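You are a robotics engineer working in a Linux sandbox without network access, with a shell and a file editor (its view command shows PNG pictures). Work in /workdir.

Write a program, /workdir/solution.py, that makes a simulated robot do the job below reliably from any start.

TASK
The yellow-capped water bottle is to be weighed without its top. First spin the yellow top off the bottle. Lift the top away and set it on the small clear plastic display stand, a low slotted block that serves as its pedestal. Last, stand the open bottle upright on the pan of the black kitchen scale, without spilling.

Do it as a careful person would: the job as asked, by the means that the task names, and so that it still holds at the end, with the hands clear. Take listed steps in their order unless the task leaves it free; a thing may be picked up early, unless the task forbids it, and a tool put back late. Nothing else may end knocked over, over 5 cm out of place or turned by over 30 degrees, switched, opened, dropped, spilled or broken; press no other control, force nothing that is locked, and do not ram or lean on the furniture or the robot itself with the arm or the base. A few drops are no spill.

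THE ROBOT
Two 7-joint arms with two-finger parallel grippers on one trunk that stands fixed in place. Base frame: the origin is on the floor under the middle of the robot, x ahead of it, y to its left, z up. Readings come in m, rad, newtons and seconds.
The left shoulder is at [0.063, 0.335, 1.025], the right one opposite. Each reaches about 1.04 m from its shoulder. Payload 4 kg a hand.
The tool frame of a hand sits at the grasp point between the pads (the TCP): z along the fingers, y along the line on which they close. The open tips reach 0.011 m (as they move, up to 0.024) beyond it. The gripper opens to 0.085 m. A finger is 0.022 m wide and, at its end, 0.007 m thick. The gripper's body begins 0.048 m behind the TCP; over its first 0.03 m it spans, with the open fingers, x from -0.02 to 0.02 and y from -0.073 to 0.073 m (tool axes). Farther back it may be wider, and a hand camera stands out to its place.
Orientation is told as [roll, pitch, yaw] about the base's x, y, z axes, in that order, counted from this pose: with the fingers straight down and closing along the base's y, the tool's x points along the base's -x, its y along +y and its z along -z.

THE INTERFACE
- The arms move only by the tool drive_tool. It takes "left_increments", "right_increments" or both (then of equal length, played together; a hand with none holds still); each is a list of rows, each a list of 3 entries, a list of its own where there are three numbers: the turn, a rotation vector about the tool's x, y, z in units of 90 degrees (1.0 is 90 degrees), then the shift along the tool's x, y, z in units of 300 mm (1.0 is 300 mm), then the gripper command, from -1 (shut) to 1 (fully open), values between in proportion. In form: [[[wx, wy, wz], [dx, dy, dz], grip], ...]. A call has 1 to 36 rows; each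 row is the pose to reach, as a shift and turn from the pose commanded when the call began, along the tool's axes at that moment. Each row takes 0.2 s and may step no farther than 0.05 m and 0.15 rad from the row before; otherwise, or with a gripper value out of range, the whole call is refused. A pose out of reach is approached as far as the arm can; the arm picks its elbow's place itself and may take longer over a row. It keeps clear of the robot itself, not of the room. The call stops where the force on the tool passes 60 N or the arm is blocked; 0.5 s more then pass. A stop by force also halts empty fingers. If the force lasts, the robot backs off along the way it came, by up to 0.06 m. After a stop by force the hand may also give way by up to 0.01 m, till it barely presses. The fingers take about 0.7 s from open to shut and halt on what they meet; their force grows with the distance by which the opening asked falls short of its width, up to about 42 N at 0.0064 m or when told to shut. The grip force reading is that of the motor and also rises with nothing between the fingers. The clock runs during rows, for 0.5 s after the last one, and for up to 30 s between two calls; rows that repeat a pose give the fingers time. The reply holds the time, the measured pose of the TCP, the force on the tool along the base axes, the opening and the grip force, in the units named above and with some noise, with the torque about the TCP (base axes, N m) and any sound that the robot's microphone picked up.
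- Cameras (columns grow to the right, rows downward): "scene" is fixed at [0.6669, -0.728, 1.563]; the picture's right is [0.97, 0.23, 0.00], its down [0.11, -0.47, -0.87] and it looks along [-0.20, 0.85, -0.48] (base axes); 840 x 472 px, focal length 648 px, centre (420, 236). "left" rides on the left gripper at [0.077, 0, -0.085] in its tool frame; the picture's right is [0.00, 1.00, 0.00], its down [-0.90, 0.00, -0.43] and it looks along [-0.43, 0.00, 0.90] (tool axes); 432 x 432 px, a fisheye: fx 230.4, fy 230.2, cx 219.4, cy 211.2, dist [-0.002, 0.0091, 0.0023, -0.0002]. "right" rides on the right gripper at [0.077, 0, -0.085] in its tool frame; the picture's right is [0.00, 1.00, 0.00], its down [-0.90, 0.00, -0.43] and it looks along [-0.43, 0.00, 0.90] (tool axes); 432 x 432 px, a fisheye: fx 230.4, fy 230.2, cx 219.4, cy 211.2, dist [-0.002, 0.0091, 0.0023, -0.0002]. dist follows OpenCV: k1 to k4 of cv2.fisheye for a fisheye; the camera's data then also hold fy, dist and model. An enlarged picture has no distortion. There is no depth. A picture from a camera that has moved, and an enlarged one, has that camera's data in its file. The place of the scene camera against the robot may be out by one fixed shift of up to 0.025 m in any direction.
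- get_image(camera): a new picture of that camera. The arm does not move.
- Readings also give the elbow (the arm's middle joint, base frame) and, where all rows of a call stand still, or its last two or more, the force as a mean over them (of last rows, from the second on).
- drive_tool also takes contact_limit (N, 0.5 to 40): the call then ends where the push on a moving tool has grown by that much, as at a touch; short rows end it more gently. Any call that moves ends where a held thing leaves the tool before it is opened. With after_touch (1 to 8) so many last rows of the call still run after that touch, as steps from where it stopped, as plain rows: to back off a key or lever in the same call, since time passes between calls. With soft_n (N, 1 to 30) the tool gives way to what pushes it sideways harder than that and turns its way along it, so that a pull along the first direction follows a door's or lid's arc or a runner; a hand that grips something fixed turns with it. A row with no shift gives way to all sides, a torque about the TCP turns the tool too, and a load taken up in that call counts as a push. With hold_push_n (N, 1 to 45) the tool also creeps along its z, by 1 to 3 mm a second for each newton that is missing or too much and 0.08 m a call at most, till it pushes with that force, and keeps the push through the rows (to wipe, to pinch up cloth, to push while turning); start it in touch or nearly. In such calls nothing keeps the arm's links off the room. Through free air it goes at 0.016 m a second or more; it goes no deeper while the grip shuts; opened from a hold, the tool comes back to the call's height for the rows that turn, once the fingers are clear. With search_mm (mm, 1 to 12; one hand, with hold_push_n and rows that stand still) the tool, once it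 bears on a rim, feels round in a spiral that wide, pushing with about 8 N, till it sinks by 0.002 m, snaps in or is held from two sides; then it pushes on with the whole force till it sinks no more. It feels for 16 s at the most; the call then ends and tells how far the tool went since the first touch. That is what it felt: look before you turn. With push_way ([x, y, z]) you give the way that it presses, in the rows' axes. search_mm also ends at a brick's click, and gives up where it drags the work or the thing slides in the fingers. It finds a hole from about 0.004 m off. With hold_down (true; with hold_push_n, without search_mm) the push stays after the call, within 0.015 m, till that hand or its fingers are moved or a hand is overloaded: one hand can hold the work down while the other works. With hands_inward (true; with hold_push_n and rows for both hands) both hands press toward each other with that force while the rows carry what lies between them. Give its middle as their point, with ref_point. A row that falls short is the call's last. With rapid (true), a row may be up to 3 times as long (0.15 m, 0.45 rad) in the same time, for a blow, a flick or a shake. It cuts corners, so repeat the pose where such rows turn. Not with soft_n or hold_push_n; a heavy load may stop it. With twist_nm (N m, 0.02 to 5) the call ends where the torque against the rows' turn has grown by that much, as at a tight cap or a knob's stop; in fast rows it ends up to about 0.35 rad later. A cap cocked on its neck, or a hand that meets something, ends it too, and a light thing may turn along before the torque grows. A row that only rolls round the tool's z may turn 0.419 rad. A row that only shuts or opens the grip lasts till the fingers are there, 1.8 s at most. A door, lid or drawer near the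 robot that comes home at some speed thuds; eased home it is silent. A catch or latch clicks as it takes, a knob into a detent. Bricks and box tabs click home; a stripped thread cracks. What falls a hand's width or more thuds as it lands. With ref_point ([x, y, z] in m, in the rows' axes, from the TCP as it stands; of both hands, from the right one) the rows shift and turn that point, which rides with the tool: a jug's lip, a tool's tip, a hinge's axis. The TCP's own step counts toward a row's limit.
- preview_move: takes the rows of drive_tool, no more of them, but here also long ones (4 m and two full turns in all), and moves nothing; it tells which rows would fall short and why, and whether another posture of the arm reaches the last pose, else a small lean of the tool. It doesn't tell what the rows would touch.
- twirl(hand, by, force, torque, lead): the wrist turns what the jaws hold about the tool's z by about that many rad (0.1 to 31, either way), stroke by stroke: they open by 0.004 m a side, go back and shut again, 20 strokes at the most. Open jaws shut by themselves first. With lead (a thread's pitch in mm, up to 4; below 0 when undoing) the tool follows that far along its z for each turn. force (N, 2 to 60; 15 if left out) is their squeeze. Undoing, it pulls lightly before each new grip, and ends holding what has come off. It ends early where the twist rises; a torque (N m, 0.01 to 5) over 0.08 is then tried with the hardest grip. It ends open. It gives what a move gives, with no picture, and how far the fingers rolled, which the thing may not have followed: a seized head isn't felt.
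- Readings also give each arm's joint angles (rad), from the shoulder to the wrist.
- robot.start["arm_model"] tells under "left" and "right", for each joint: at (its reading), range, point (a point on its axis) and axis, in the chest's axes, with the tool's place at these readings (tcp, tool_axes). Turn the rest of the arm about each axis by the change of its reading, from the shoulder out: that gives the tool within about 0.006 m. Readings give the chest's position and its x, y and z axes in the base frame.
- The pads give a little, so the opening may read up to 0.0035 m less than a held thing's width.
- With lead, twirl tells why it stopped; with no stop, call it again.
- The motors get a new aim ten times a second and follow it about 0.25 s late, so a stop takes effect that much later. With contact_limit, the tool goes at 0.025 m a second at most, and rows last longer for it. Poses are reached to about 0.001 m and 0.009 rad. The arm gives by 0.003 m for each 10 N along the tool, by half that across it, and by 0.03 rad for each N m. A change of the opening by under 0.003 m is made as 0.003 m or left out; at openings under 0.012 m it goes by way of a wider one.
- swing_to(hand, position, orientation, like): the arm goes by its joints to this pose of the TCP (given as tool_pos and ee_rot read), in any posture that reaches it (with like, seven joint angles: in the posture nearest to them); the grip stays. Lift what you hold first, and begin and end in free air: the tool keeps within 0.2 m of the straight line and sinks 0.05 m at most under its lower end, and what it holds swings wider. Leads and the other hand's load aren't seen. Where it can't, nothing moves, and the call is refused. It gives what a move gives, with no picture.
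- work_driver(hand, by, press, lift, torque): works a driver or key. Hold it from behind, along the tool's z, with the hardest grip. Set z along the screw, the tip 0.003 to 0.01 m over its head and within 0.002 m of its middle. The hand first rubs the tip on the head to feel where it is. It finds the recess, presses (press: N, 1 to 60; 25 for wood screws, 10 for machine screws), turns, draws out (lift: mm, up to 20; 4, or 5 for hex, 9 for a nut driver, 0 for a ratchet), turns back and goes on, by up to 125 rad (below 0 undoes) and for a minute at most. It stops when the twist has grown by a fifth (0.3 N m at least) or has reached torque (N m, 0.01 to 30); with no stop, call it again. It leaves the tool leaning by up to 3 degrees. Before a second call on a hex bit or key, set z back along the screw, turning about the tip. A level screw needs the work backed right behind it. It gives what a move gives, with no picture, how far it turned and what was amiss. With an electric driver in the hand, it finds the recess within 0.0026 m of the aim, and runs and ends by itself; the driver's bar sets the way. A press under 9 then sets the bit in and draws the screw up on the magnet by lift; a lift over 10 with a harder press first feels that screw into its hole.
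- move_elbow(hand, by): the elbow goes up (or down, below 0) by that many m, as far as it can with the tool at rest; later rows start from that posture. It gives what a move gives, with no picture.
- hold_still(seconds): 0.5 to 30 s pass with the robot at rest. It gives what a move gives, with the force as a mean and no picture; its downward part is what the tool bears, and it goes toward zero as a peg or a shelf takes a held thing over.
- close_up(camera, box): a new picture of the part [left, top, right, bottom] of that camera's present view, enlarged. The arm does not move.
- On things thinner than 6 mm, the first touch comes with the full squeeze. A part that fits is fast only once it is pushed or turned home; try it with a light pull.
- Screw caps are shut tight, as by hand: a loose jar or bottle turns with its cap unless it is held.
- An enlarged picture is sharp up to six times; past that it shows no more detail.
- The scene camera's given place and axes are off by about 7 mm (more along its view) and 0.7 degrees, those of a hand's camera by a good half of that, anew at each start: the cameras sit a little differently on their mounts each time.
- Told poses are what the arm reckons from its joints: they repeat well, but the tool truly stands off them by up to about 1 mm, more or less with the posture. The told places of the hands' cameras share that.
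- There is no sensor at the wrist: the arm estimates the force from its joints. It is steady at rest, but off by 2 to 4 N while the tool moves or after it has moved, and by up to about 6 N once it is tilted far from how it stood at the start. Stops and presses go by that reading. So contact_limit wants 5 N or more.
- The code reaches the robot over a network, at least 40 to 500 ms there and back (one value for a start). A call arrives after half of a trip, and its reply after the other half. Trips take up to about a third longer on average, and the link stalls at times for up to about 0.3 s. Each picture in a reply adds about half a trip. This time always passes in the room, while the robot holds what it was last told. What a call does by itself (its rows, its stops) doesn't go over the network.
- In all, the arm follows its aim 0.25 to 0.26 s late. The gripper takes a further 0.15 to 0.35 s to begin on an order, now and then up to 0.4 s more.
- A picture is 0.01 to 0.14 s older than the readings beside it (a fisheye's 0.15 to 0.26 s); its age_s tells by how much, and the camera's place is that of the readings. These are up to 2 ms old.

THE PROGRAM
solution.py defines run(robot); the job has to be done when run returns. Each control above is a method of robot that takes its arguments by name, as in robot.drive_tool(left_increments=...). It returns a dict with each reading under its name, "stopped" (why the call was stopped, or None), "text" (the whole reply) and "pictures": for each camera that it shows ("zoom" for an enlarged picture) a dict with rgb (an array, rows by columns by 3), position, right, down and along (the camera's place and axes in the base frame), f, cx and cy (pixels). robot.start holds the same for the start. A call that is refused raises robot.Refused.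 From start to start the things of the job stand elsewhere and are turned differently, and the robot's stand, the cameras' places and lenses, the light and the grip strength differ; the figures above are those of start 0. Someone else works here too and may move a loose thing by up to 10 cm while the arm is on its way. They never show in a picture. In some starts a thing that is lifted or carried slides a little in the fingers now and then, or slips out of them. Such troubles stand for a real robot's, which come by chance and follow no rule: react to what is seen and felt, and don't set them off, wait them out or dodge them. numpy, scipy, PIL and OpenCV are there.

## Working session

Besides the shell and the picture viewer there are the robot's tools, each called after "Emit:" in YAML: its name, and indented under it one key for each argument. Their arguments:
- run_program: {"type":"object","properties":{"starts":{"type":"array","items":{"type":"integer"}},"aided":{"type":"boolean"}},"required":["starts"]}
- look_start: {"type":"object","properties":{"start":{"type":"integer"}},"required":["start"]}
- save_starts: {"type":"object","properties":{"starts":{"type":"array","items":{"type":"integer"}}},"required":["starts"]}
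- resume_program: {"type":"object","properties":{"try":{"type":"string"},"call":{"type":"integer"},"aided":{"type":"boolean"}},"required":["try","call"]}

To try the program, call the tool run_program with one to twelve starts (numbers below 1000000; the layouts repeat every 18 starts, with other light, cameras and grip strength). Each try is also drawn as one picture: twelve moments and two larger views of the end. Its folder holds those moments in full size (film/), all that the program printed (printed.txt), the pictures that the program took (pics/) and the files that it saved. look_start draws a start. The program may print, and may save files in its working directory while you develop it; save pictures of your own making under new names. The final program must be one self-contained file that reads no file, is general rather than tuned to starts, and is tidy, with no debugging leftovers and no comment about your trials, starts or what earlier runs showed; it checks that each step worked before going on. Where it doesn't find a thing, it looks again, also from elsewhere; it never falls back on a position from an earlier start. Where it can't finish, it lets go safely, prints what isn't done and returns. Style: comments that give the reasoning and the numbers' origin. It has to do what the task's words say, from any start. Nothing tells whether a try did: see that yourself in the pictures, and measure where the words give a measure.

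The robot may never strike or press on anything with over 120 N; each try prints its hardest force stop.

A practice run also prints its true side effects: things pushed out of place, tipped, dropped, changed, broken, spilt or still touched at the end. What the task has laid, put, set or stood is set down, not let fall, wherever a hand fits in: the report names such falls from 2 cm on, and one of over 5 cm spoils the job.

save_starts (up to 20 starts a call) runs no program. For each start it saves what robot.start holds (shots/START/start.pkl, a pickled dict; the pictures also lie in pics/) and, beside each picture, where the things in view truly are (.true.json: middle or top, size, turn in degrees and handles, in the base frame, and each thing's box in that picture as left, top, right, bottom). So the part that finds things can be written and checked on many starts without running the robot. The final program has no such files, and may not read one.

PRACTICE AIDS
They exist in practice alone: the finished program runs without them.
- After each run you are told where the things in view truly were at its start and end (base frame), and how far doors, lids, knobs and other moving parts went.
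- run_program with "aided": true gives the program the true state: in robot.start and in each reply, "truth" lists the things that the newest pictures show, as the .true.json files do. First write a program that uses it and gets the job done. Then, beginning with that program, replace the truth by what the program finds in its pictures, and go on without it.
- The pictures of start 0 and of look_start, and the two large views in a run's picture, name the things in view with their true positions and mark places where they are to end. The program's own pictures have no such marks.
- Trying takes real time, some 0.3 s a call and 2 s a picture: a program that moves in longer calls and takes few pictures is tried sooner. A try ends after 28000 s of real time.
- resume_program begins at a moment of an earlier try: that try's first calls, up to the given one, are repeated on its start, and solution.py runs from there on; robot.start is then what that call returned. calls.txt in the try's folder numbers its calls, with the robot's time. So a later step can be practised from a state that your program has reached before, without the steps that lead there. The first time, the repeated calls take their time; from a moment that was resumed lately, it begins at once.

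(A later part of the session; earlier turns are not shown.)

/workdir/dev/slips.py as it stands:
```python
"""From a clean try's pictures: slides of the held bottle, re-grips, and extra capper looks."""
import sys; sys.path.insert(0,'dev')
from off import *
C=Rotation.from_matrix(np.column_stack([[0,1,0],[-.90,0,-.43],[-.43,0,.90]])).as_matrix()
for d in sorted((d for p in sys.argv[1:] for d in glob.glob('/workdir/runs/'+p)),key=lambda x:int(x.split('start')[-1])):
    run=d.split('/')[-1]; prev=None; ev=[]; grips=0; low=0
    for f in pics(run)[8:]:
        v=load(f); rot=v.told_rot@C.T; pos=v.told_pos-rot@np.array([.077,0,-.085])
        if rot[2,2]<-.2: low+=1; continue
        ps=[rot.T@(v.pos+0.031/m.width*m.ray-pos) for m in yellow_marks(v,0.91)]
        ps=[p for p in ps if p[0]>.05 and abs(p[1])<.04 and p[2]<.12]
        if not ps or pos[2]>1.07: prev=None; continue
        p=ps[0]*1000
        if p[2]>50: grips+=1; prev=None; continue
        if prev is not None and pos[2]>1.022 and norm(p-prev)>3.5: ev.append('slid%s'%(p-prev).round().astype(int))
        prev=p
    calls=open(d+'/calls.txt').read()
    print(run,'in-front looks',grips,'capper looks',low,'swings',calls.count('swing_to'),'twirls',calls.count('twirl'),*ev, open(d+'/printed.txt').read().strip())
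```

Emit:
run_program:
  starts: [351,352,353,354,355,356,357,358,359,360,361,362]

```text
start 351: the program ran to its end; ended at 193 s after 97 calls; force stops 0; side effects: none; picture: runs/036_start351/film.png
truly, at the start (base frame, m): water bottle middle [0.709, -0.183, 1.016], turned 134.0 degrees; lid middle [0.709, -0.183, 1.12], turned 134.0 degrees; slotted display stand middle [0.527, 0.015, 0.917], turned 3.0 degrees; kitchen scale pan top [0.72, 0.13, 0.928], turned -90.0 degrees; kitchen scale tare button middle [0.616, 0.075, 0.929], slid to -0.0 (shut 0.0, open 0.002); ink pad middle [0.558, -0.28, 0.918], turned -90.0 degrees; index card middle [0.52, 0.32, 0.911], turned -180.0 degrees
truly, at the end (base frame, m): water bottle middle [0.717, 0.129, 1.034], turned 165.0 degrees; lid middle [0.527, 0.015, 0.93], turned 21.0 degrees; slotted display stand middle [0.527, 0.015, 0.917], turned 3.0 degrees; kitchen scale pan top [0.72, 0.13, 0.928], turned -90.0 degrees; kitchen scale tare button middle [0.616, 0.075, 0.929], slid to -0.0 (shut 0.0, open 0.002); kitchen scale middle [0.702, 0.13, 0.919], turned -90.0 degrees; index card middle [0.52, 0.32, 0.911], turned -180.0 degrees; microfibre cloth middle [0.529, -0.602, 0.913], its own corners [[0.401, -0.461, 0.913], [0.388, -0.72, 0.913], [0.65, -0.737, 0.913], [0.663, -0.477, 0.913]], 100% lying open; ink pad middle [0.558, -0.28, 0.918], turned -90.0 degrees; pen pot middle [0.878, -0.09, 0.959], turned -90.0 degrees
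truly, parts that move: kitchen scale tare button slides from 0 (shut) to 2 (open) mm: -0 at the start, -0 to -0 on the way, -0 at the end; socket switch turns from -7 (shut) to 7 (open) degrees: -7 at the start, -7 to -7 on the way, -7 at the end; second socket switch turns from -7 (shut) to 7 (open) degrees: 7 at the start, 7 to 7 on the way, 7 at the end

start 352: the program ran to its end; ended at 227 s after 106 calls; force stops 0; side effects: none; picture: runs/036_start352/film.png
truly, at the start (base frame, m): water bottle middle [0.711, -0.17, 1.016], turned -81.0 degrees; lid middle [0.711, -0.17, 1.12], turned -81.0 degrees; slotted display stand middle [0.422, -0.094, 0.917], turned 28.0 degrees; kitchen scale pan top [0.784, 0.13, 0.928], turned -90.0 degrees; ink pad middle [0.558, -0.28, 0.918], turned -90.0 degrees; index card middle [0.52, 0.32, 0.911], turned 180.0 degrees; kitchen scale tare button middle [0.68, 0.075, 0.929], slid to -0.0 (shut 0.0, open 0.002)
truly, at the end (base frame, m): water bottle middle [0.782, 0.128, 1.034], turned -29.0 degrees; lid middle [0.422, -0.092, 0.93], turned -76.0 degrees; slotted display stand middle [0.422, -0.094, 0.917], turned 28.0 degrees; kitchen scale pan top [0.784, 0.13, 0.928], turned -90.0 degrees; kitchen scale tare button middle [0.68, 0.075, 0.929], slid to -0.0 (shut 0.0, open 0.002); kitchen scale middle [0.766, 0.13, 0.919], turned -90.0 degrees; pen pot middle [0.878, -0.09, 0.959], turned -90.0 degrees; socket switch middle [0.983, -0.216, 1.147], turned to -7.0 degrees (shut -7.0, open 7.0); index card middle [0.52, 0.32, 0.911], turned 180.0 degrees; top left service counter drawer middle [0.625, 0.121, 0.778], slid to 0.0 (shut 0.0, open 0.475); rubber stamp middle [0.788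, -0.26, 0.949], turned 180.0 degrees; second socket switch middle [0.983, -0.245, 1.147], turned to 7.0 degrees (shut -7.0, open 7.0)
truly, parts that move: kitchen scale tare button slides from 0 (shut) to 2 (open) mm: -0 at the start, -0 to -0 on the way, -0 at the end; socket switch turns from -7 (shut) to 7 (open) degrees: -7 at the start, -7 to -7 on the way, -7 at the end; second socket switch turns from -7 (shut) to 7 (open) degrees: 7 at the start, 7 to 7 on the way, 7 at the end; top left service counter drawer slides from 0 (shut) to 475 (open) mm: 0 at the start, 0 to 0 on the way, 0 at the end; second left service counter drawer slides from 0 (shut) to 475 (open) mm: 0 at the start, 0 to 0 on the way, 0 at the end

start 353: the program ran to its end; ended at 221 s after 102 calls; force stops 0; side effects: none; picture: runs/036_start353/film.png
truly, at the start (base frame, m): water bottle middle [0.456, -0.096, 1.016], turned 120.0 degrees; lid middle [0.456, -0.096, 1.12], turned 120.0 degrees; slotted display stand middle [0.453, 0.064, 0.917], turned -69.0 degrees; kitchen scale pan top [0.846, -0.024, 0.928], turned -90.0 degrees; index card middle [0.52, 0.22, 0.911], turned 180.0 degrees; ink pad middle [0.558, -0.38, 0.918], turned -90.0 degrees
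truly, at the end (base frame, m): water bottle middle [0.839, -0.022, 1.034], turned 159.0 degrees; lid middle [0.452, 0.061, 0.93], turned 132.0 degrees; slotted display stand middle [0.453, 0.064, 0.917], turned -69.0 degrees; kitchen scale pan top [0.846, -0.024, 0.928], turned -90.0 degrees; kitchen scale middle [0.828, -0.024, 0.919], turned -90.0 degrees; kitchen scale tare button middle [0.742, -0.079, 0.929], slid to -0.0 (shut 0.0, open 0.002); pen pot middle [0.878, -0.19, 0.959], turned -90.0 degrees; ink pad middle [0.558, -0.38, 0.918], turned -90.0 degrees; index card middle [0.52, 0.22, 0.911], turned 180.0 degrees; socket switch middle [0.983, -0.316, 1.147], turned to -7.0 degrees (shut -7.0, open 7.0); microfibre cloth middle [0.529, -0.702, 0.913], its own corners [[0.4, -0.561, 0.913], [0.387, -0.821, 0.913], [0.65, -0.837, 0.913], [0.663, -0.577, 0.913]], 100% lying open; second socket switch middle [0.983, -0.345, 1.147], turned to 7.0 degrees (shut -7.0, open 7.0)
truly, parts that move: kitchen scale tare button slides from 0 (shut) to 2 (open) mm: -0 at the start, -0 to -0 on the way, -0 at the end; socket switch turns from -7 (shut) to 7 (open) degrees: -7 at the start, -7 to -7 on the way, -7 at the end; second socket switch turns from -7 (shut) to 7 (open) degrees: 7 at the start, 7 to 7 on the way, 7 at the end

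start 354: the program ran to its end; ended at 202 s after 87 calls; force stops 0; side effects: none; picture: runs/036_start354/film.png
truly, at the start (base frame, m): water bottle middle [0.503, -0.131, 1.016], turned 126.0 degrees; lid middle [0.503, -0.131, 1.12], turned 126.0 degrees; slotted display stand middle [0.656, -0.053, 0.917], turned -2.0 degrees; kitchen scale pan top [0.735, 0.13, 0.928], turned -90.0 degrees; ink pad middle [0.558, -0.28, 0.918], turned -90.0 degrees; kitchen scale tare button middle [0.631, 0.075, 0.929], slid to -0.0 (shut 0.0, open 0.002); index card middle [0.52, 0.32, 0.911], turned 180.0 degrees
truly, at the end (base frame, m): water bottle middle [0.732, 0.129, 1.034], turned 155.0 degrees; lid middle [0.657, -0.054, 0.93], turned 10.0 degrees; slotted display stand middle [0.656, -0.053, 0.917], turned -2.0 degrees; kitchen scale pan top [0.735, 0.13, 0.928], turned -90.0 degrees; kitchen scale tare button middle [0.631, 0.075, 0.929], slid to -0.0 (shut 0.0, open 0.002); kitchen scale middle [0.717, 0.13, 0.919], turned -90.0 degrees; index card middle [0.52, 0.32, 0.911], turned 180.0 degrees; microfibre cloth middle [0.529, -0.602, 0.913], its own corners [[0.4, -0.461, 0.913], [0.387, -0.721, 0.913], [0.65, -0.737, 0.913], [0.663, -0.477, 0.913]], 100% lying open; ink pad middle [0.558, -0.28, 0.918], turned -90.0 degrees; pen pot middle [0.878, -0.09, 0.959], turned -90.0 degrees
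truly, parts that move: kitchen scale tare button slides from 0 (shut) to 2 (open) mm: -0 at the start, -0 to -0 on the way, -0 at the end; socket switch turns from -7 (shut) to 7 (open) degrees: -7 at the start, -7 to -7 on the way, -7 at the end; second socket switch turns from -7 (shut) to 7 (open) degrees: 7 at the start, 7 to 7 on the way, 7 at the end

start 355: the program ran to its end; ended at 187 s after 93 calls; force stops 0; side effects: none; picture: runs/036_start355/film.png
truly, at the start (base frame, m): water bottle middle [0.575, -0.103, 1.016], turned 124.0 degrees; lid middle [0.575, -0.103, 1.12], turned 124.0 degrees; slotted display stand middle [0.594, -0.016, 0.917], turned 174.0 degrees; kitchen scale pan top [0.896, 0.139, 0.928], turned -90.0 degrees; index card middle [0.57, 0.27, 0.911], turned 180.0 degrees; ink pad middle [0.608, -0.33, 0.918], turned -90.0 degrees
truly, at the end (base frame, m): water bottle middle [0.89, 0.14, 1.034], turned 150.0 degrees; lid middle [0.595, -0.015, 0.93], turned -3.0 degrees; slotted display stand middle [0.594, -0.016, 0.917], turned 174.0 degrees; kitchen scale pan top [0.896, 0.139, 0.928], turned -90.0 degrees; kitchen scale tare button middle [0.792, 0.084, 0.929], slid to -0.0 (shut 0.0, open 0.002); kitchen scale middle [0.878, 0.139, 0.919], turned -90.0 degrees; index card middle [0.57, 0.27, 0.911], turned 180.0 degrees; ink pad middle [0.608, -0.33, 0.918], turned -90.0 degrees; pen pot middle [0.928, -0.14, 0.959], turned -90.0 degrees; microfibre cloth middle [0.579, -0.652, 0.913], its own corners [[0.45, -0.511, 0.913], [0.437, -0.771, 0.913], [0.7, -0.787, 0.913], [0.713, -0.527, 0.913]], 100% lying open
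truly, parts that move: kitchen scale tare button slides from 0 (shut) to 2 (open) mm: -0 at the start, -0 to -0 on the way, -0 at the end; socket switch turns from -7 (shut) to 7 (open) degrees: -7 at the start, -7 to -7 on the way, -7 at the end; second socket switch turns from -7 (shut) to 7 (open) degrees: 7 at the start, 7 to 7 on the way, 7 at the end

start 356: the program ran to its end; ended at 185 s after 95 calls; force stops 0; side effects: none; picture: runs/036_start356/film.png
truly, at the start (base frame, m): water bottle middle [0.68, -0.089, 1.016], turned -154.0 degrees; lid middle [0.68, -0.089, 1.12], turned -154.0 degrees; slotted display stand middle [0.519, 0.12, 0.917], turned -138.0 degrees; kitchen scale pan top [0.846, 0.14, 0.928], turned -90.0 degrees; ink pad middle [0.558, -0.23, 0.918], turned -90.0 degrees; index card middle [0.52, 0.37, 0.911], turned 180.0 degrees
truly, at the end (base frame, m): water bottle middle [0.84, 0.141, 1.034], turned -133.0 degrees; lid middle [0.52, 0.119, 0.93], turned -91.0 degrees; slotted display stand middle [0.519, 0.12, 0.917], turned -138.0 degrees; kitchen scale pan top [0.846, 0.14, 0.928], turned -90.0 degrees; kitchen scale middle [0.828, 0.14, 0.919], turned -90.0 degrees; pen pot middle [0.878, -0.04, 0.959], turned -90.0 degrees; microfibre cloth middle [0.529, -0.552, 0.913], its own corners [[0.4, -0.411, 0.913], [0.387, -0.671, 0.913], [0.65, -0.687, 0.913], [0.663, -0.427, 0.913]], 100% lying open; index card middle [0.52, 0.37, 0.911], turned 180.0 degrees; socket switch middle [0.983, -0.166, 1.147], turned to -7.0 degrees (shut -7.0, open 7.0); ink pad middle [0.558, -0.23, 0.918], turned -90.0 degrees; second socket switch middle [0.983, -0.195, 1.147], turned to 7.0 degrees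 (shut -7.0, open 7.0)
truly, parts that move: kitchen scale tare button slides from 0 (shut) to 2 (open) mm: -0 at the start, -0 to -0 on the way, -0 at the end; socket switch turns from -7 (shut) to 7 (open) degrees: -7 at the start, -7 to -7 on the way, -7 at the end; second socket switch turns from -7 (shut) to 7 (open) degrees: 7 at the start, 7 to 7 on the way, 7 at the end

start 357: the program ran to its end; ended at 184 s after 95 calls; force stops 0; side effects: none; picture: runs/036_start357/film.png
truly, at the start (base frame, m): water bottle middle [0.825, -0.119, 1.016], turned 33.0 degrees; lid middle [0.825, -0.119, 1.12], turned 33.0 degrees; slotted display stand middle [0.68, -0.082, 0.917], turned -85.0 degrees; kitchen scale pan top [0.822, 0.08, 0.928], turned -90.0 degrees; index card middle [0.57, 0.27, 0.911], turned 180.0 degrees; ink pad middle [0.608, -0.33, 0.918], turned -90.0 degrees
truly, at the end (base frame, m): water bottle middle [0.817, 0.08, 1.034], turned 45.0 degrees; lid middle [0.68, -0.082, 0.93], turned -3.0 degrees; slotted display stand middle [0.68, -0.082, 0.917], turned -85.0 degrees; kitchen scale pan top [0.822, 0.08, 0.928], turned -90.0 degrees; kitchen scale tare button middle [0.718, 0.025, 0.929], slid to -0.0 (shut 0.0, open 0.002); kitchen scale middle [0.804, 0.08, 0.919], turned -90.0 degrees; index card middle [0.57, 0.27, 0.911], turned 180.0 degrees; top left service counter drawer middle [0.675, 0.071, 0.778], slid to 0.0 (shut 0.0, open 0.475); pen pot middle [0.928, -0.14, 0.959], turned -90.0 degrees; ink pad middle [0.608, -0.33, 0.918], turned -90.0 degrees; microfibre cloth middle [0.579, -0.652, 0.913], its own corners [[0.45, -0.511, 0.913], [0.437, -0.771, 0.913], [0.7, -0.787, 0.913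], [0.713, -0.527, 0.913]], 100% lying open
truly, parts that move: kitchen scale tare button slides from 0 (shut) to 2 (open) mm: -0 at the start, -0 to -0 on the way, -0 at the end; socket switch turns from -7 (shut) to 7 (open) degrees: -7 at the start, -7 to -7 on the way, -7 at the end; second socket switch turns from -7 (shut) to 7 (open) degrees: 7 at the start, 7 to 7 on the way, 7 at the end; top left service counter drawer slides from 0 (shut) to 475 (open) mm: 0 at the start, 0 to 0 on the way, 0 at the end

start 358: the program ran to its end; ended at 193 s after 87 calls; force stops 0; side effects: none; picture: runs/036_start358/film.png
truly, at the start (base frame, m): water bottle middle [0.499, -0.144, 1.016], turned 47.0 degrees; lid middle [0.499, -0.144, 1.12], turned 47.0 degrees; slotted display stand middle [0.656, -0.053, 0.917], turned 124.0 degrees; kitchen scale pan top [0.709, 0.13, 0.928], turned -90.0 degrees; kitchen scale tare button middle [0.605, 0.075, 0.929], slid to -0.0 (shut 0.0, open 0.002); ink pad middle [0.558, -0.28, 0.918], turned -90.0 degrees; index card middle [0.52, 0.32, 0.911], turned 180.0 degrees
truly, at the end (base frame, m): water bottle middle [0.706, 0.132, 1.034], turned 77.0 degrees; lid middle [0.657, -0.054, 0.93], turned -121.0 degrees; slotted display stand middle [0.656, -0.053, 0.917], turned 124.0 degrees; kitchen scale pan top [0.709, 0.13, 0.928], turned -90.0 degrees; kitchen scale tare button middle [0.605, 0.075, 0.929], slid to -0.0 (shut 0.0, open 0.002); kitchen scale middle [0.691, 0.13, 0.919], turned -90.0 degrees; index card middle [0.52, 0.32, 0.911], turned 180.0 degrees; microfibre cloth middle [0.529, -0.602, 0.913], its own corners [[0.4, -0.461, 0.913], [0.387, -0.721, 0.913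], [0.65, -0.737, 0.913], [0.663, -0.477, 0.913]], 100% lying open; ink pad middle [0.558, -0.28, 0.918], turned -90.0 degrees; pen pot middle [0.878, -0.09, 0.959], turned -90.0 degrees
truly, parts that move: kitchen scale tare button slides from 0 (shut) to 2 (open) mm: -0 at the start, -0 to -0 on the way, -0 at the end; socket switch turns from -7 (shut) to 7 (open) degrees: -7 at the start, -7 to -7 on the way, -7 at the end; second socket switch turns from -7 (shut) to 7 (open) degrees: 7 at the start, 7 to 7 on the way, 7 at the end

start 359: the program ran to its end; ended at 182 s after 87 calls; force stops 0; side effects: none; picture: runs/036_start359/film.png
truly, at the start (base frame, m): water bottle middle [0.478, -0.089, 1.016], turned -91.0 degrees; lid middle [0.478, -0.089, 1.12], turned -91.0 degrees; slotted display stand middle [0.562, 0.244, 0.917], turned -81.0 degrees; kitchen scale pan top [0.747, 0.13, 0.928], turned -90.0 degrees; ink pad middle [0.608, -0.28, 0.918], turned -90.0 degrees; kitchen scale tare button middle [0.643, 0.075, 0.929], slid to -0.0 (shut 0.0, open 0.002)
truly, at the end (base frame, m): water bottle middle [0.744, 0.126, 1.034], turned -122.0 degrees; lid middle [0.562, 0.245, 0.93], turned 124.0 degrees; slotted display stand middle [0.562, 0.244, 0.917], turned -81.0 degrees; kitchen scale pan top [0.747, 0.13, 0.928], turned -90.0 degrees; kitchen scale middle [0.729, 0.13, 0.919], turned -90.0 degrees; pen pot middle [0.928, -0.09, 0.959], turned -90.0 degrees; index card middle [0.57, 0.32, 0.911], turned 180.0 degrees; top left service counter drawer middle [0.675, 0.121, 0.778], slid to 0.0 (shut 0.0, open 0.475); rubber stamp middle [0.751, -0.26, 0.949], turned 180.0 degrees; ink pad middle [0.608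, -0.28, 0.918], turned -90.0 degrees
truly, parts that move: kitchen scale tare button slides from 0 (shut) to 2 (open) mm: -0 at the start, -0 to -0 on the way, -0 at the end; top left service counter drawer slides from 0 (shut) to 475 (open) mm: 0 at the start, 0 to 0 on the way, 0 at the end; second left service counter drawer slides from 0 (shut) to 475 (open) mm: 0 at the start, 0 to 0 on the way, 0 at the end; socket switch turns from -7 (shut) to 7 (open) degrees: -7 at the start, -7 to -7 on the way, -7 at the end; second socket switch turns from -7 (shut) to 7 (open) degrees: 7 at the start, 7 to 7 on the way, 7 at the end

start 360: the program ran to its end; ended at 206 s after 91 calls; force stops 0; side effects: none; picture: runs/036_start360/film.png
truly, at the start (base frame, m): water bottle middle [0.423, -0.115, 1.016], turned 149.0 degrees; lid middle [0.423, -0.115, 1.12], turned 149.0 degrees; slotted display stand middle [0.525, 0.177, 0.917], turned 140.0 degrees; kitchen scale pan top [0.846, 0.105, 0.928], turned -90.0 degrees; ink pad middle [0.558, -0.23, 0.918], turned -90.0 degrees; index card middle [0.52, 0.37, 0.911], turned 180.0 degrees
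truly, at the end (base frame, m): water bottle middle [0.839, 0.104, 1.034], turned -157.0 degrees; lid middle [0.527, 0.176, 0.93], turned -27.0 degrees; slotted display stand middle [0.525, 0.177, 0.917], turned 140.0 degrees; kitchen scale pan top [0.846, 0.105, 0.928], turned -90.0 degrees; kitchen scale tare button middle [0.742, 0.05, 0.929], slid to -0.0 (shut 0.0, open 0.002); kitchen scale middle [0.828, 0.105, 0.919], turned -90.0 degrees; pen pot middle [0.878, -0.04, 0.959], turned -90.0 degrees; microfibre cloth middle [0.529, -0.552, 0.913], its own corners [[0.4, -0.411, 0.913], [0.387, -0.671, 0.913], [0.65, -0.687, 0.913], [0.663, -0.427, 0.913]], 100% lying open; socket switch middle [0.983, -0.166, 1.147], turned to -7.0 degrees (shut -7.0, open 7.0); index card middle [0.52, 0.37, 0.911], turned 180.0 degrees; second socket switch middle [0.983, -0.195, 1.147], turned to 7.0 degrees (shut -7.0, open 7.0); ink pad middle [0.558, -0.23, 0.918], turned -90.0 degrees
truly, parts that move: kitchen scale tare button slides from 0 (shut) to 2 (open) mm: -0 at the start, -0 to -0 on the way, -0 at the end; socket switch turns from -7 (shut) to 7 (open) degrees: -7 at the start, -7 to -7 on the way, -7 at the end; second socket switch turns from -7 (shut) to 7 (open) degrees: 7 at the start, 7 to 7 on the way, 7 at the end

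start 361: the program ran to its end; ended at 246 s after 123 calls; force stops 0; side effects: none; picture: runs/036_start361/film.png
truly, at the start (base frame, m): water bottle middle [0.711, -0.136, 1.016], turned 6.0 degrees; lid middle [0.711, -0.136, 1.12], turned 6.0 degrees; slotted display stand middle [0.441, 0.057, 0.917], turned 178.0 degrees; kitchen scale pan top [0.759, 0.13, 0.928], turned -90.0 degrees; ink pad middle [0.558, -0.28, 0.918], turned -90.0 degrees; index card middle [0.52, 0.32, 0.911], turned 180.0 degrees; kitchen scale tare button middle [0.655, 0.075, 0.929], slid to -0.0 (shut 0.0, open 0.002)
truly, at the end (base frame, m): water bottle middle [0.764, 0.126, 1.034], turned 20.0 degrees; lid middle [0.439, 0.057, 0.93], turned -132.0 degrees; slotted display stand middle [0.441, 0.056, 0.917], turned 179.0 degrees; kitchen scale pan top [0.759, 0.13, 0.928], turned -90.0 degrees; kitchen scale tare button middle [0.655, 0.075, 0.929], slid to -0.0 (shut 0.0, open 0.002); kitchen scale middle [0.741, 0.13, 0.919], turned -90.0 degrees; index card middle [0.52, 0.32, 0.911], turned 180.0 degrees; pen pot middle [0.878, -0.09, 0.959], turned -90.0 degrees; microfibre cloth middle [0.529, -0.602, 0.913], its own corners [[0.4, -0.461, 0.913], [0.387, -0.721, 0.913], [0.65, -0.737, 0.913], [0.663, -0.477, 0.913]], 100% lying open; ink pad middle [0.558, -0.28, 0.918], turned -90.0 degrees
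truly, parts that move: kitchen scale tare button slides from 0 (shut) to 2 (open) mm: -0 at the start, -0 to -0 on the way, -0 at the end; socket switch turns from -7 (shut) to 7 (open) degrees: -7 at the start, -7 to -7 on the way, -7 at the end; second socket switch turns from -7 (shut) to 7 (open) degrees: 7 at the start, 7 to 7 on the way, 7 at the end

start 362: the program ran to its end; ended at 178 s after 87 calls; force stops 0; side effects: none; picture: runs/036_start362/film.png
truly, at the start (base frame, m): water bottle middle [0.425, -0.283, 1.016], turned -144.0 degrees; lid middle [0.425, -0.283, 1.12], turned -144.0 degrees; slotted display stand middle [0.436, -0.017, 0.917], turned -133.0 degrees; kitchen scale pan top [0.803, 0.13, 0.928], turned -90.0 degrees; ink pad middle [0.558, -0.28, 0.918], turned -90.0 degrees; kitchen scale tare button middle [0.699, 0.075, 0.929], slid to -0.0 (shut 0.0, open 0.002); index card middle [0.52, 0.32, 0.911], turned 180.0 degrees
truly, at the end (base frame, m): water bottle middle [0.8, 0.13, 1.034], turned -109.0 degrees; lid middle [0.436, -0.019, 0.93], turned 150.0 degrees; slotted display stand middle [0.436, -0.017, 0.917], turned -133.0 degrees; kitchen scale pan top [0.803, 0.13, 0.928], turned -90.0 degrees; kitchen scale tare button middle [0.699, 0.075, 0.929], slid to -0.0 (shut 0.0, open 0.002); kitchen scale middle [0.785, 0.13, 0.919], turned -90.0 degrees; index card middle [0.52, 0.32, 0.911], turned 180.0 degrees; pen pot middle [0.878, -0.09, 0.959], turned -90.0 degrees; microfibre cloth middle [0.529, -0.602, 0.913], its own corners [[0.4, -0.461, 0.913], [0.387, -0.721, 0.913], [0.65, -0.737, 0.913], [0.663, -0.477, 0.913]], 100% lying open; ink pad middle [0.558, -0.28, 0.918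], turned -90.0 degrees
truly, parts that move: kitchen scale tare button slides from 0 (shut) to 2 (open) mm: -0 at the start, -0 to -0 on the way, -0 at the end; socket switch turns from -7 (shut) to 7 (open) degrees: -7 at the start, -7 to -7 on the way, -7 at the end; second socket switch turns from -7 (shut) to 7 (open) degrees: 7 at the start, 7 to 7 on the way, 7 at the end
```

```bash
cd /workdir; for d in runs/036_*; do echo "$d: $(cat $d/printed.txt | head -c 300)"; done; python3 dev/slips.py '036_*'
```

```text
runs/036_start351: 
runs/036_start352: 
runs/036_start353: 
runs/036_start354: 
runs/036_start355: 
runs/036_start356: 
runs/036_start357: 
runs/036_start358: 
runs/036_start359: 
runs/036_start360: 
runs/036_start361: 
runs/036_start362: 
036_start351 in-front looks 3 capper looks 9 swings 9 twirls 1 
036_start352 in-front looks 3 capper looks 10 swings 12 twirls 1 
036_start353 in-front looks 3 capper looks 10 swings 12 twirls 1 
036_start354 in-front looks 3 capper looks 8 swings 9 twirls 1 
036_start355 in-front looks 3 capper looks 8 swings 9 twirls 1 
036_start356 in-front looks 3 capper looks 8 swings 9 twirls 1 
036_start357 in-front looks 3 capper looks 8 swings 9 twirls 1 
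036_start358 in-front looks 3 capper looks 8 swings 9 twirls 1 
036_start359 in-front looks 3 capper looks 8 swings 9 twirls 1 
036_start360 in-front looks 3 capper looks 8 swings 9 twirls 1 
036_start361 in-front looks 3 capper looks 12 swings 11 twirls 1 slid[-5  0 -3] slid[-6  0 -3] 
036_start362 in-front looks 3 capper looks 8 swings 9 twirls 1 
```

View /workdir/runs/036_start361/film.png

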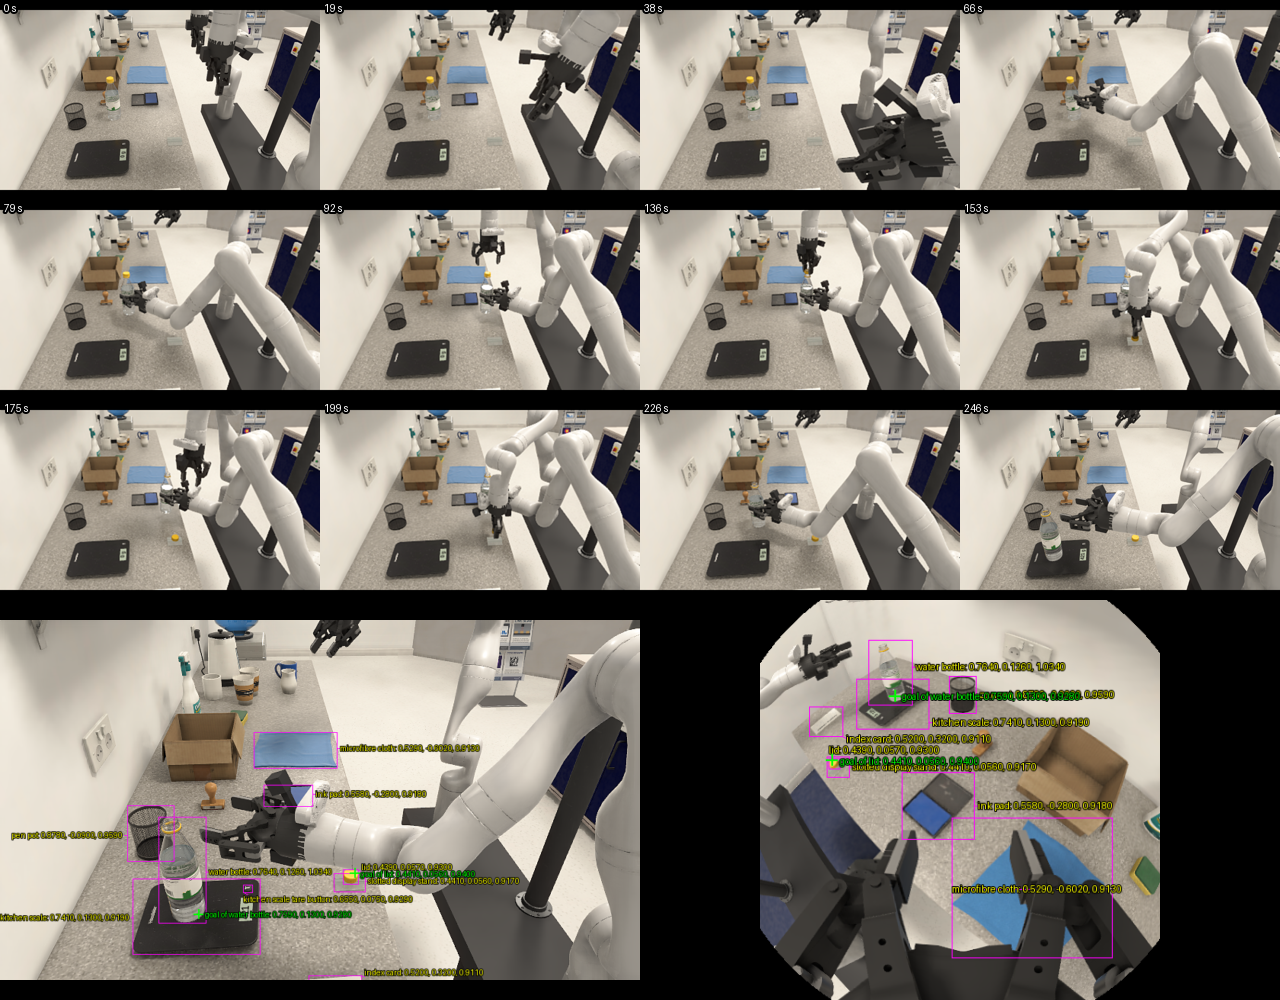

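```bash
cd /workdir; cut -c1-150 runs/036_start361/calls.txt | sed -n 52,123p; cat dev/t24.py
```

```text
52 107.2 s drive_tool
53 136.5 s twirl
54 138.9 s drive_tool
55 142.3 s drive_tool
56 145.0 s drive_tool
57 145.2 s get_image
58 148.8 s drive_tool
59 149.3 s drive_tool
60 150.3 s drive_tool
61 152.1 s drive_tool
62 153.1 s drive_tool
63 154.5 s drive_tool
64 155.5 s drive_tool
65 156.6 s drive_tool
66 159.0 s drive_tool
67 159.2 s get_image
68 160.9 s drive_tool
69 164.8 s drive_tool
70 169.7 s swing_to
71 169.8 s get_image
72 172.6 s swing_to
73 172.8 s get_image
74 175.0 s drive_tool
75 175.1 s get_image
76 177.6 s drive_tool
77 179.4 s drive_tool
78 184.1 s drive_tool
79 186.8 s drive_tool
80 187.9 s drive_tool
81 189.3 s drive_tool
82 191.9 s drive_tool
83 193.9 s drive_tool
84 195.0 s drive_tool
85 195.1 s get_image
86 198.6 s drive_tool
87 201.4 s drive_tool
88 202.8 s drive_tool
89 204.4 s drive_tool
90 207.0 s drive_tool
91 207.2 s get_image
92 208.6 s drive_tool
93 208.7 s get_image
94 212.9 s drive_tool
95 213.0 s get_image
96 213.3 s get_image
97 214.2 s get_image
98 215.6 s drive_tool
99 215.8 s get_image
100 218.3 s drive_tool
101 218.5 s get_image
102 221.1 s drive_tool
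103 221.2 s get_image
104 223.8 s drive_tool
105 223.9 s get_image
106 226.5 s drive_tool
107 226.6 s get_image
108 229.2 s drive_tool
109 229.3 s get_image
110 231.9 s drive_tool
111 232.1 s get_image
112 234.7 s drive_tool
113 234.8 s get_image
114 236.8 s drive_tool
115 236.9 s get_image
116 238.9 s drive_tool
117 240.4 s drive_tool
118 242.2 s drive_tool
119 242.4 s get_image
120 242.6 s get_image
121 243.6 s get_image
122 245.4 s drive_tool
123 245.5 s get_image
import sys; sys.path.insert(0,'dev')
from off import *
run=sys.argv[1]; a,b=int(sys.argv[2]),int(sys.argv[3]); row=[]
C=Rotation.from_matrix(np.column_stack([[0,1,0],[-.90,0,-.43],[-.43,0,.90]])).as_matrix()
for f in pics(run)[a:b]:
    v=load(f); rot=v.told_rot@C.T; pos=v.told_pos-rot@np.array([.077,0,-.085]); print(f.split('/')[-1],pos)
    im=cv2.resize(cv2.imread(f+'.png'),(300,300),interpolation=cv2.INTER_AREA); cv2.putText(im,f.split('/')[-1],(80,18),0,.6,(0,0,255),2); row.append(im)
row+=[row[0]*0]*(-len(row)%5)
cv2.imwrite('dev/m.png',np.vstack([np.hstack(row[i:i+5]) for i in range(0,len(row),5)]))
```

```bash
cd /workdir; cut -c1-120 runs/036_start352/calls.txt | tail -32; echo; cut -c1-120 runs/036_start353/calls.txt | tail -32
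```

```text
75 181.6 s swing_to
76 181.9 s get_image
77 184.7 s swing_to
78 185.0 s get_image
79 191.9 s swing_to
80 192.2 s get_image
81 193.9 s drive_tool
82 194.1 s get_image
83 196.9 s drive_tool
84 197.2 s get_image
85 199.9 s drive_tool
86 200.2 s get_image
87 202.9 s drive_tool
88 203.3 s get_image
89 206.0 s drive_tool
90 206.3 s get_image
91 209.1 s drive_tool
92 209.3 s get_image
93 212.1 s drive_tool
94 212.3 s get_image
95 214.9 s drive_tool
96 215.1 s get_image
97 215.6 s get_image
98 216.0 s get_image
99 218.9 s drive_tool
100 220.3 s drive_tool
101 222.4 s drive_tool
102 222.6 s get_image
103 223.1 s get_image
104 224.2 s get_image
105 226.3 s drive_tool
106 226.5 s get_image

71 180.2 s drive_tool
72 180.4 s get_image
73 183.2 s drive_tool
74 183.4 s get_image
75 186.2 s drive_tool
76 186.5 s get_image
77 189.2 s drive_tool
78 189.5 s get_image
79 192.3 s drive_tool
80 192.5 s get_image
81 195.3 s drive_tool
82 195.6 s get_image
83 198.3 s drive_tool
84 198.6 s get_image
85 201.3 s drive_tool
86 201.6 s get_image
87 204.4 s drive_tool
88 204.6 s get_image
89 207.4 s drive_tool
90 207.7 s get_image
91 209.1 s drive_tool
92 209.3 s get_image
93 209.8 s get_image
94 210.2 s get_image
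95 213.4 s drive_tool
96 214.8 s drive_tool
97 216.8 s drive_tool
98 217.0 s get_image
99 217.5 s get_image
100 218.6 s get_image
101 220.6 s drive_tool
102 220.9 s get_image
```

```bash
cd /workdir; ls runs/036_start361/pics | grep png | tr '\n' ' '; ls runs/036_start361 runs/036_start361/film; python3 dev/t24.py 036_start361 24 39
```

```text
000_left.png 000_right.png 000_scene.png 003_left.png 004_right.png 009_left.png 010_right.png 012_left.png 015_left.png 017_right.png 020_right.png 024_left.png 026_left.png 028_left.png 031_left.png 033_left.png 037_left.png 039_left.png 042_left.png 044_left.png 047_left.png 049_left.png 054_right.png 057_right.png 071_right.png 082_left.png 087_right.png 089_right.png 092_right.png 103_right.png 110_right.png 112_right.png 115_left.png 116_right.png 117_left.png 119_left.png 121_left.png 123_left.png 125_left.png 128_left.png 130_left.png 132_left.png 134_left.png 136_left.png 141_left.png 142_right.png 143_left.png 145_right.png runs/036_start361:
calls.txt
film
film.png
pics
printed.txt
solution.py

runs/036_start361/film:
00_0s.png
01_19s.png
02_38s.png
03_66s.png
04_79s.png
05_92s.png
06_136s.png
07_153s.png
08_175s.png
09_199s.png
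10_226s.png
11_246s.png
089_right [ 0.56 -0.1   1.23]
092_right [0.385 0.003 1.182]
103_right [0.44  0.056 1.183]
110_right [0.44  0.055 1.182]
112_right [0.364 0.057 1.183]
115_left [ 0.449 -0.173  1.02 ]
116_right [ 0.449 -0.46   1.278]
117_left [ 0.449 -0.173  1.02 ]
119_left [ 0.45  -0.173  1.031]
121_left [ 0.489 -0.126  1.031]
123_left [ 0.542 -0.097  1.031]
125_left [ 0.624 -0.097  1.032]
128_left [ 0.683 -0.068  1.031]
130_left [ 0.722 -0.028  1.031]
132_left [0.753 0.007 1.055]
```

```bash
cd /workdir; python3 - <<'E'
import cv2, numpy as np
d='runs/036_start361/'
ims=[cv2.imread(d+'pics/%s.png'%n) for n in ('071_right','092_right','103_right','110_right')]
top=np.hstack([cv2.resize(i,(400,400)) for i in ims])
f=[cv2.imread(d+'film/'+n) for n in ('07_153s.png','08_175s.png')]
print(f[0].shape)
h,w=f[0].shape[:2]
bot=np.hstack([cv2.resize(i[int(h*.55):int(h*.85),int(w*.4):int(w*.7)],(800,450)) for i in f])
cv2.imwrite('dev/m.png',np.vstack([top,bot]))
E
```

```text
(400, 640, 3)
```

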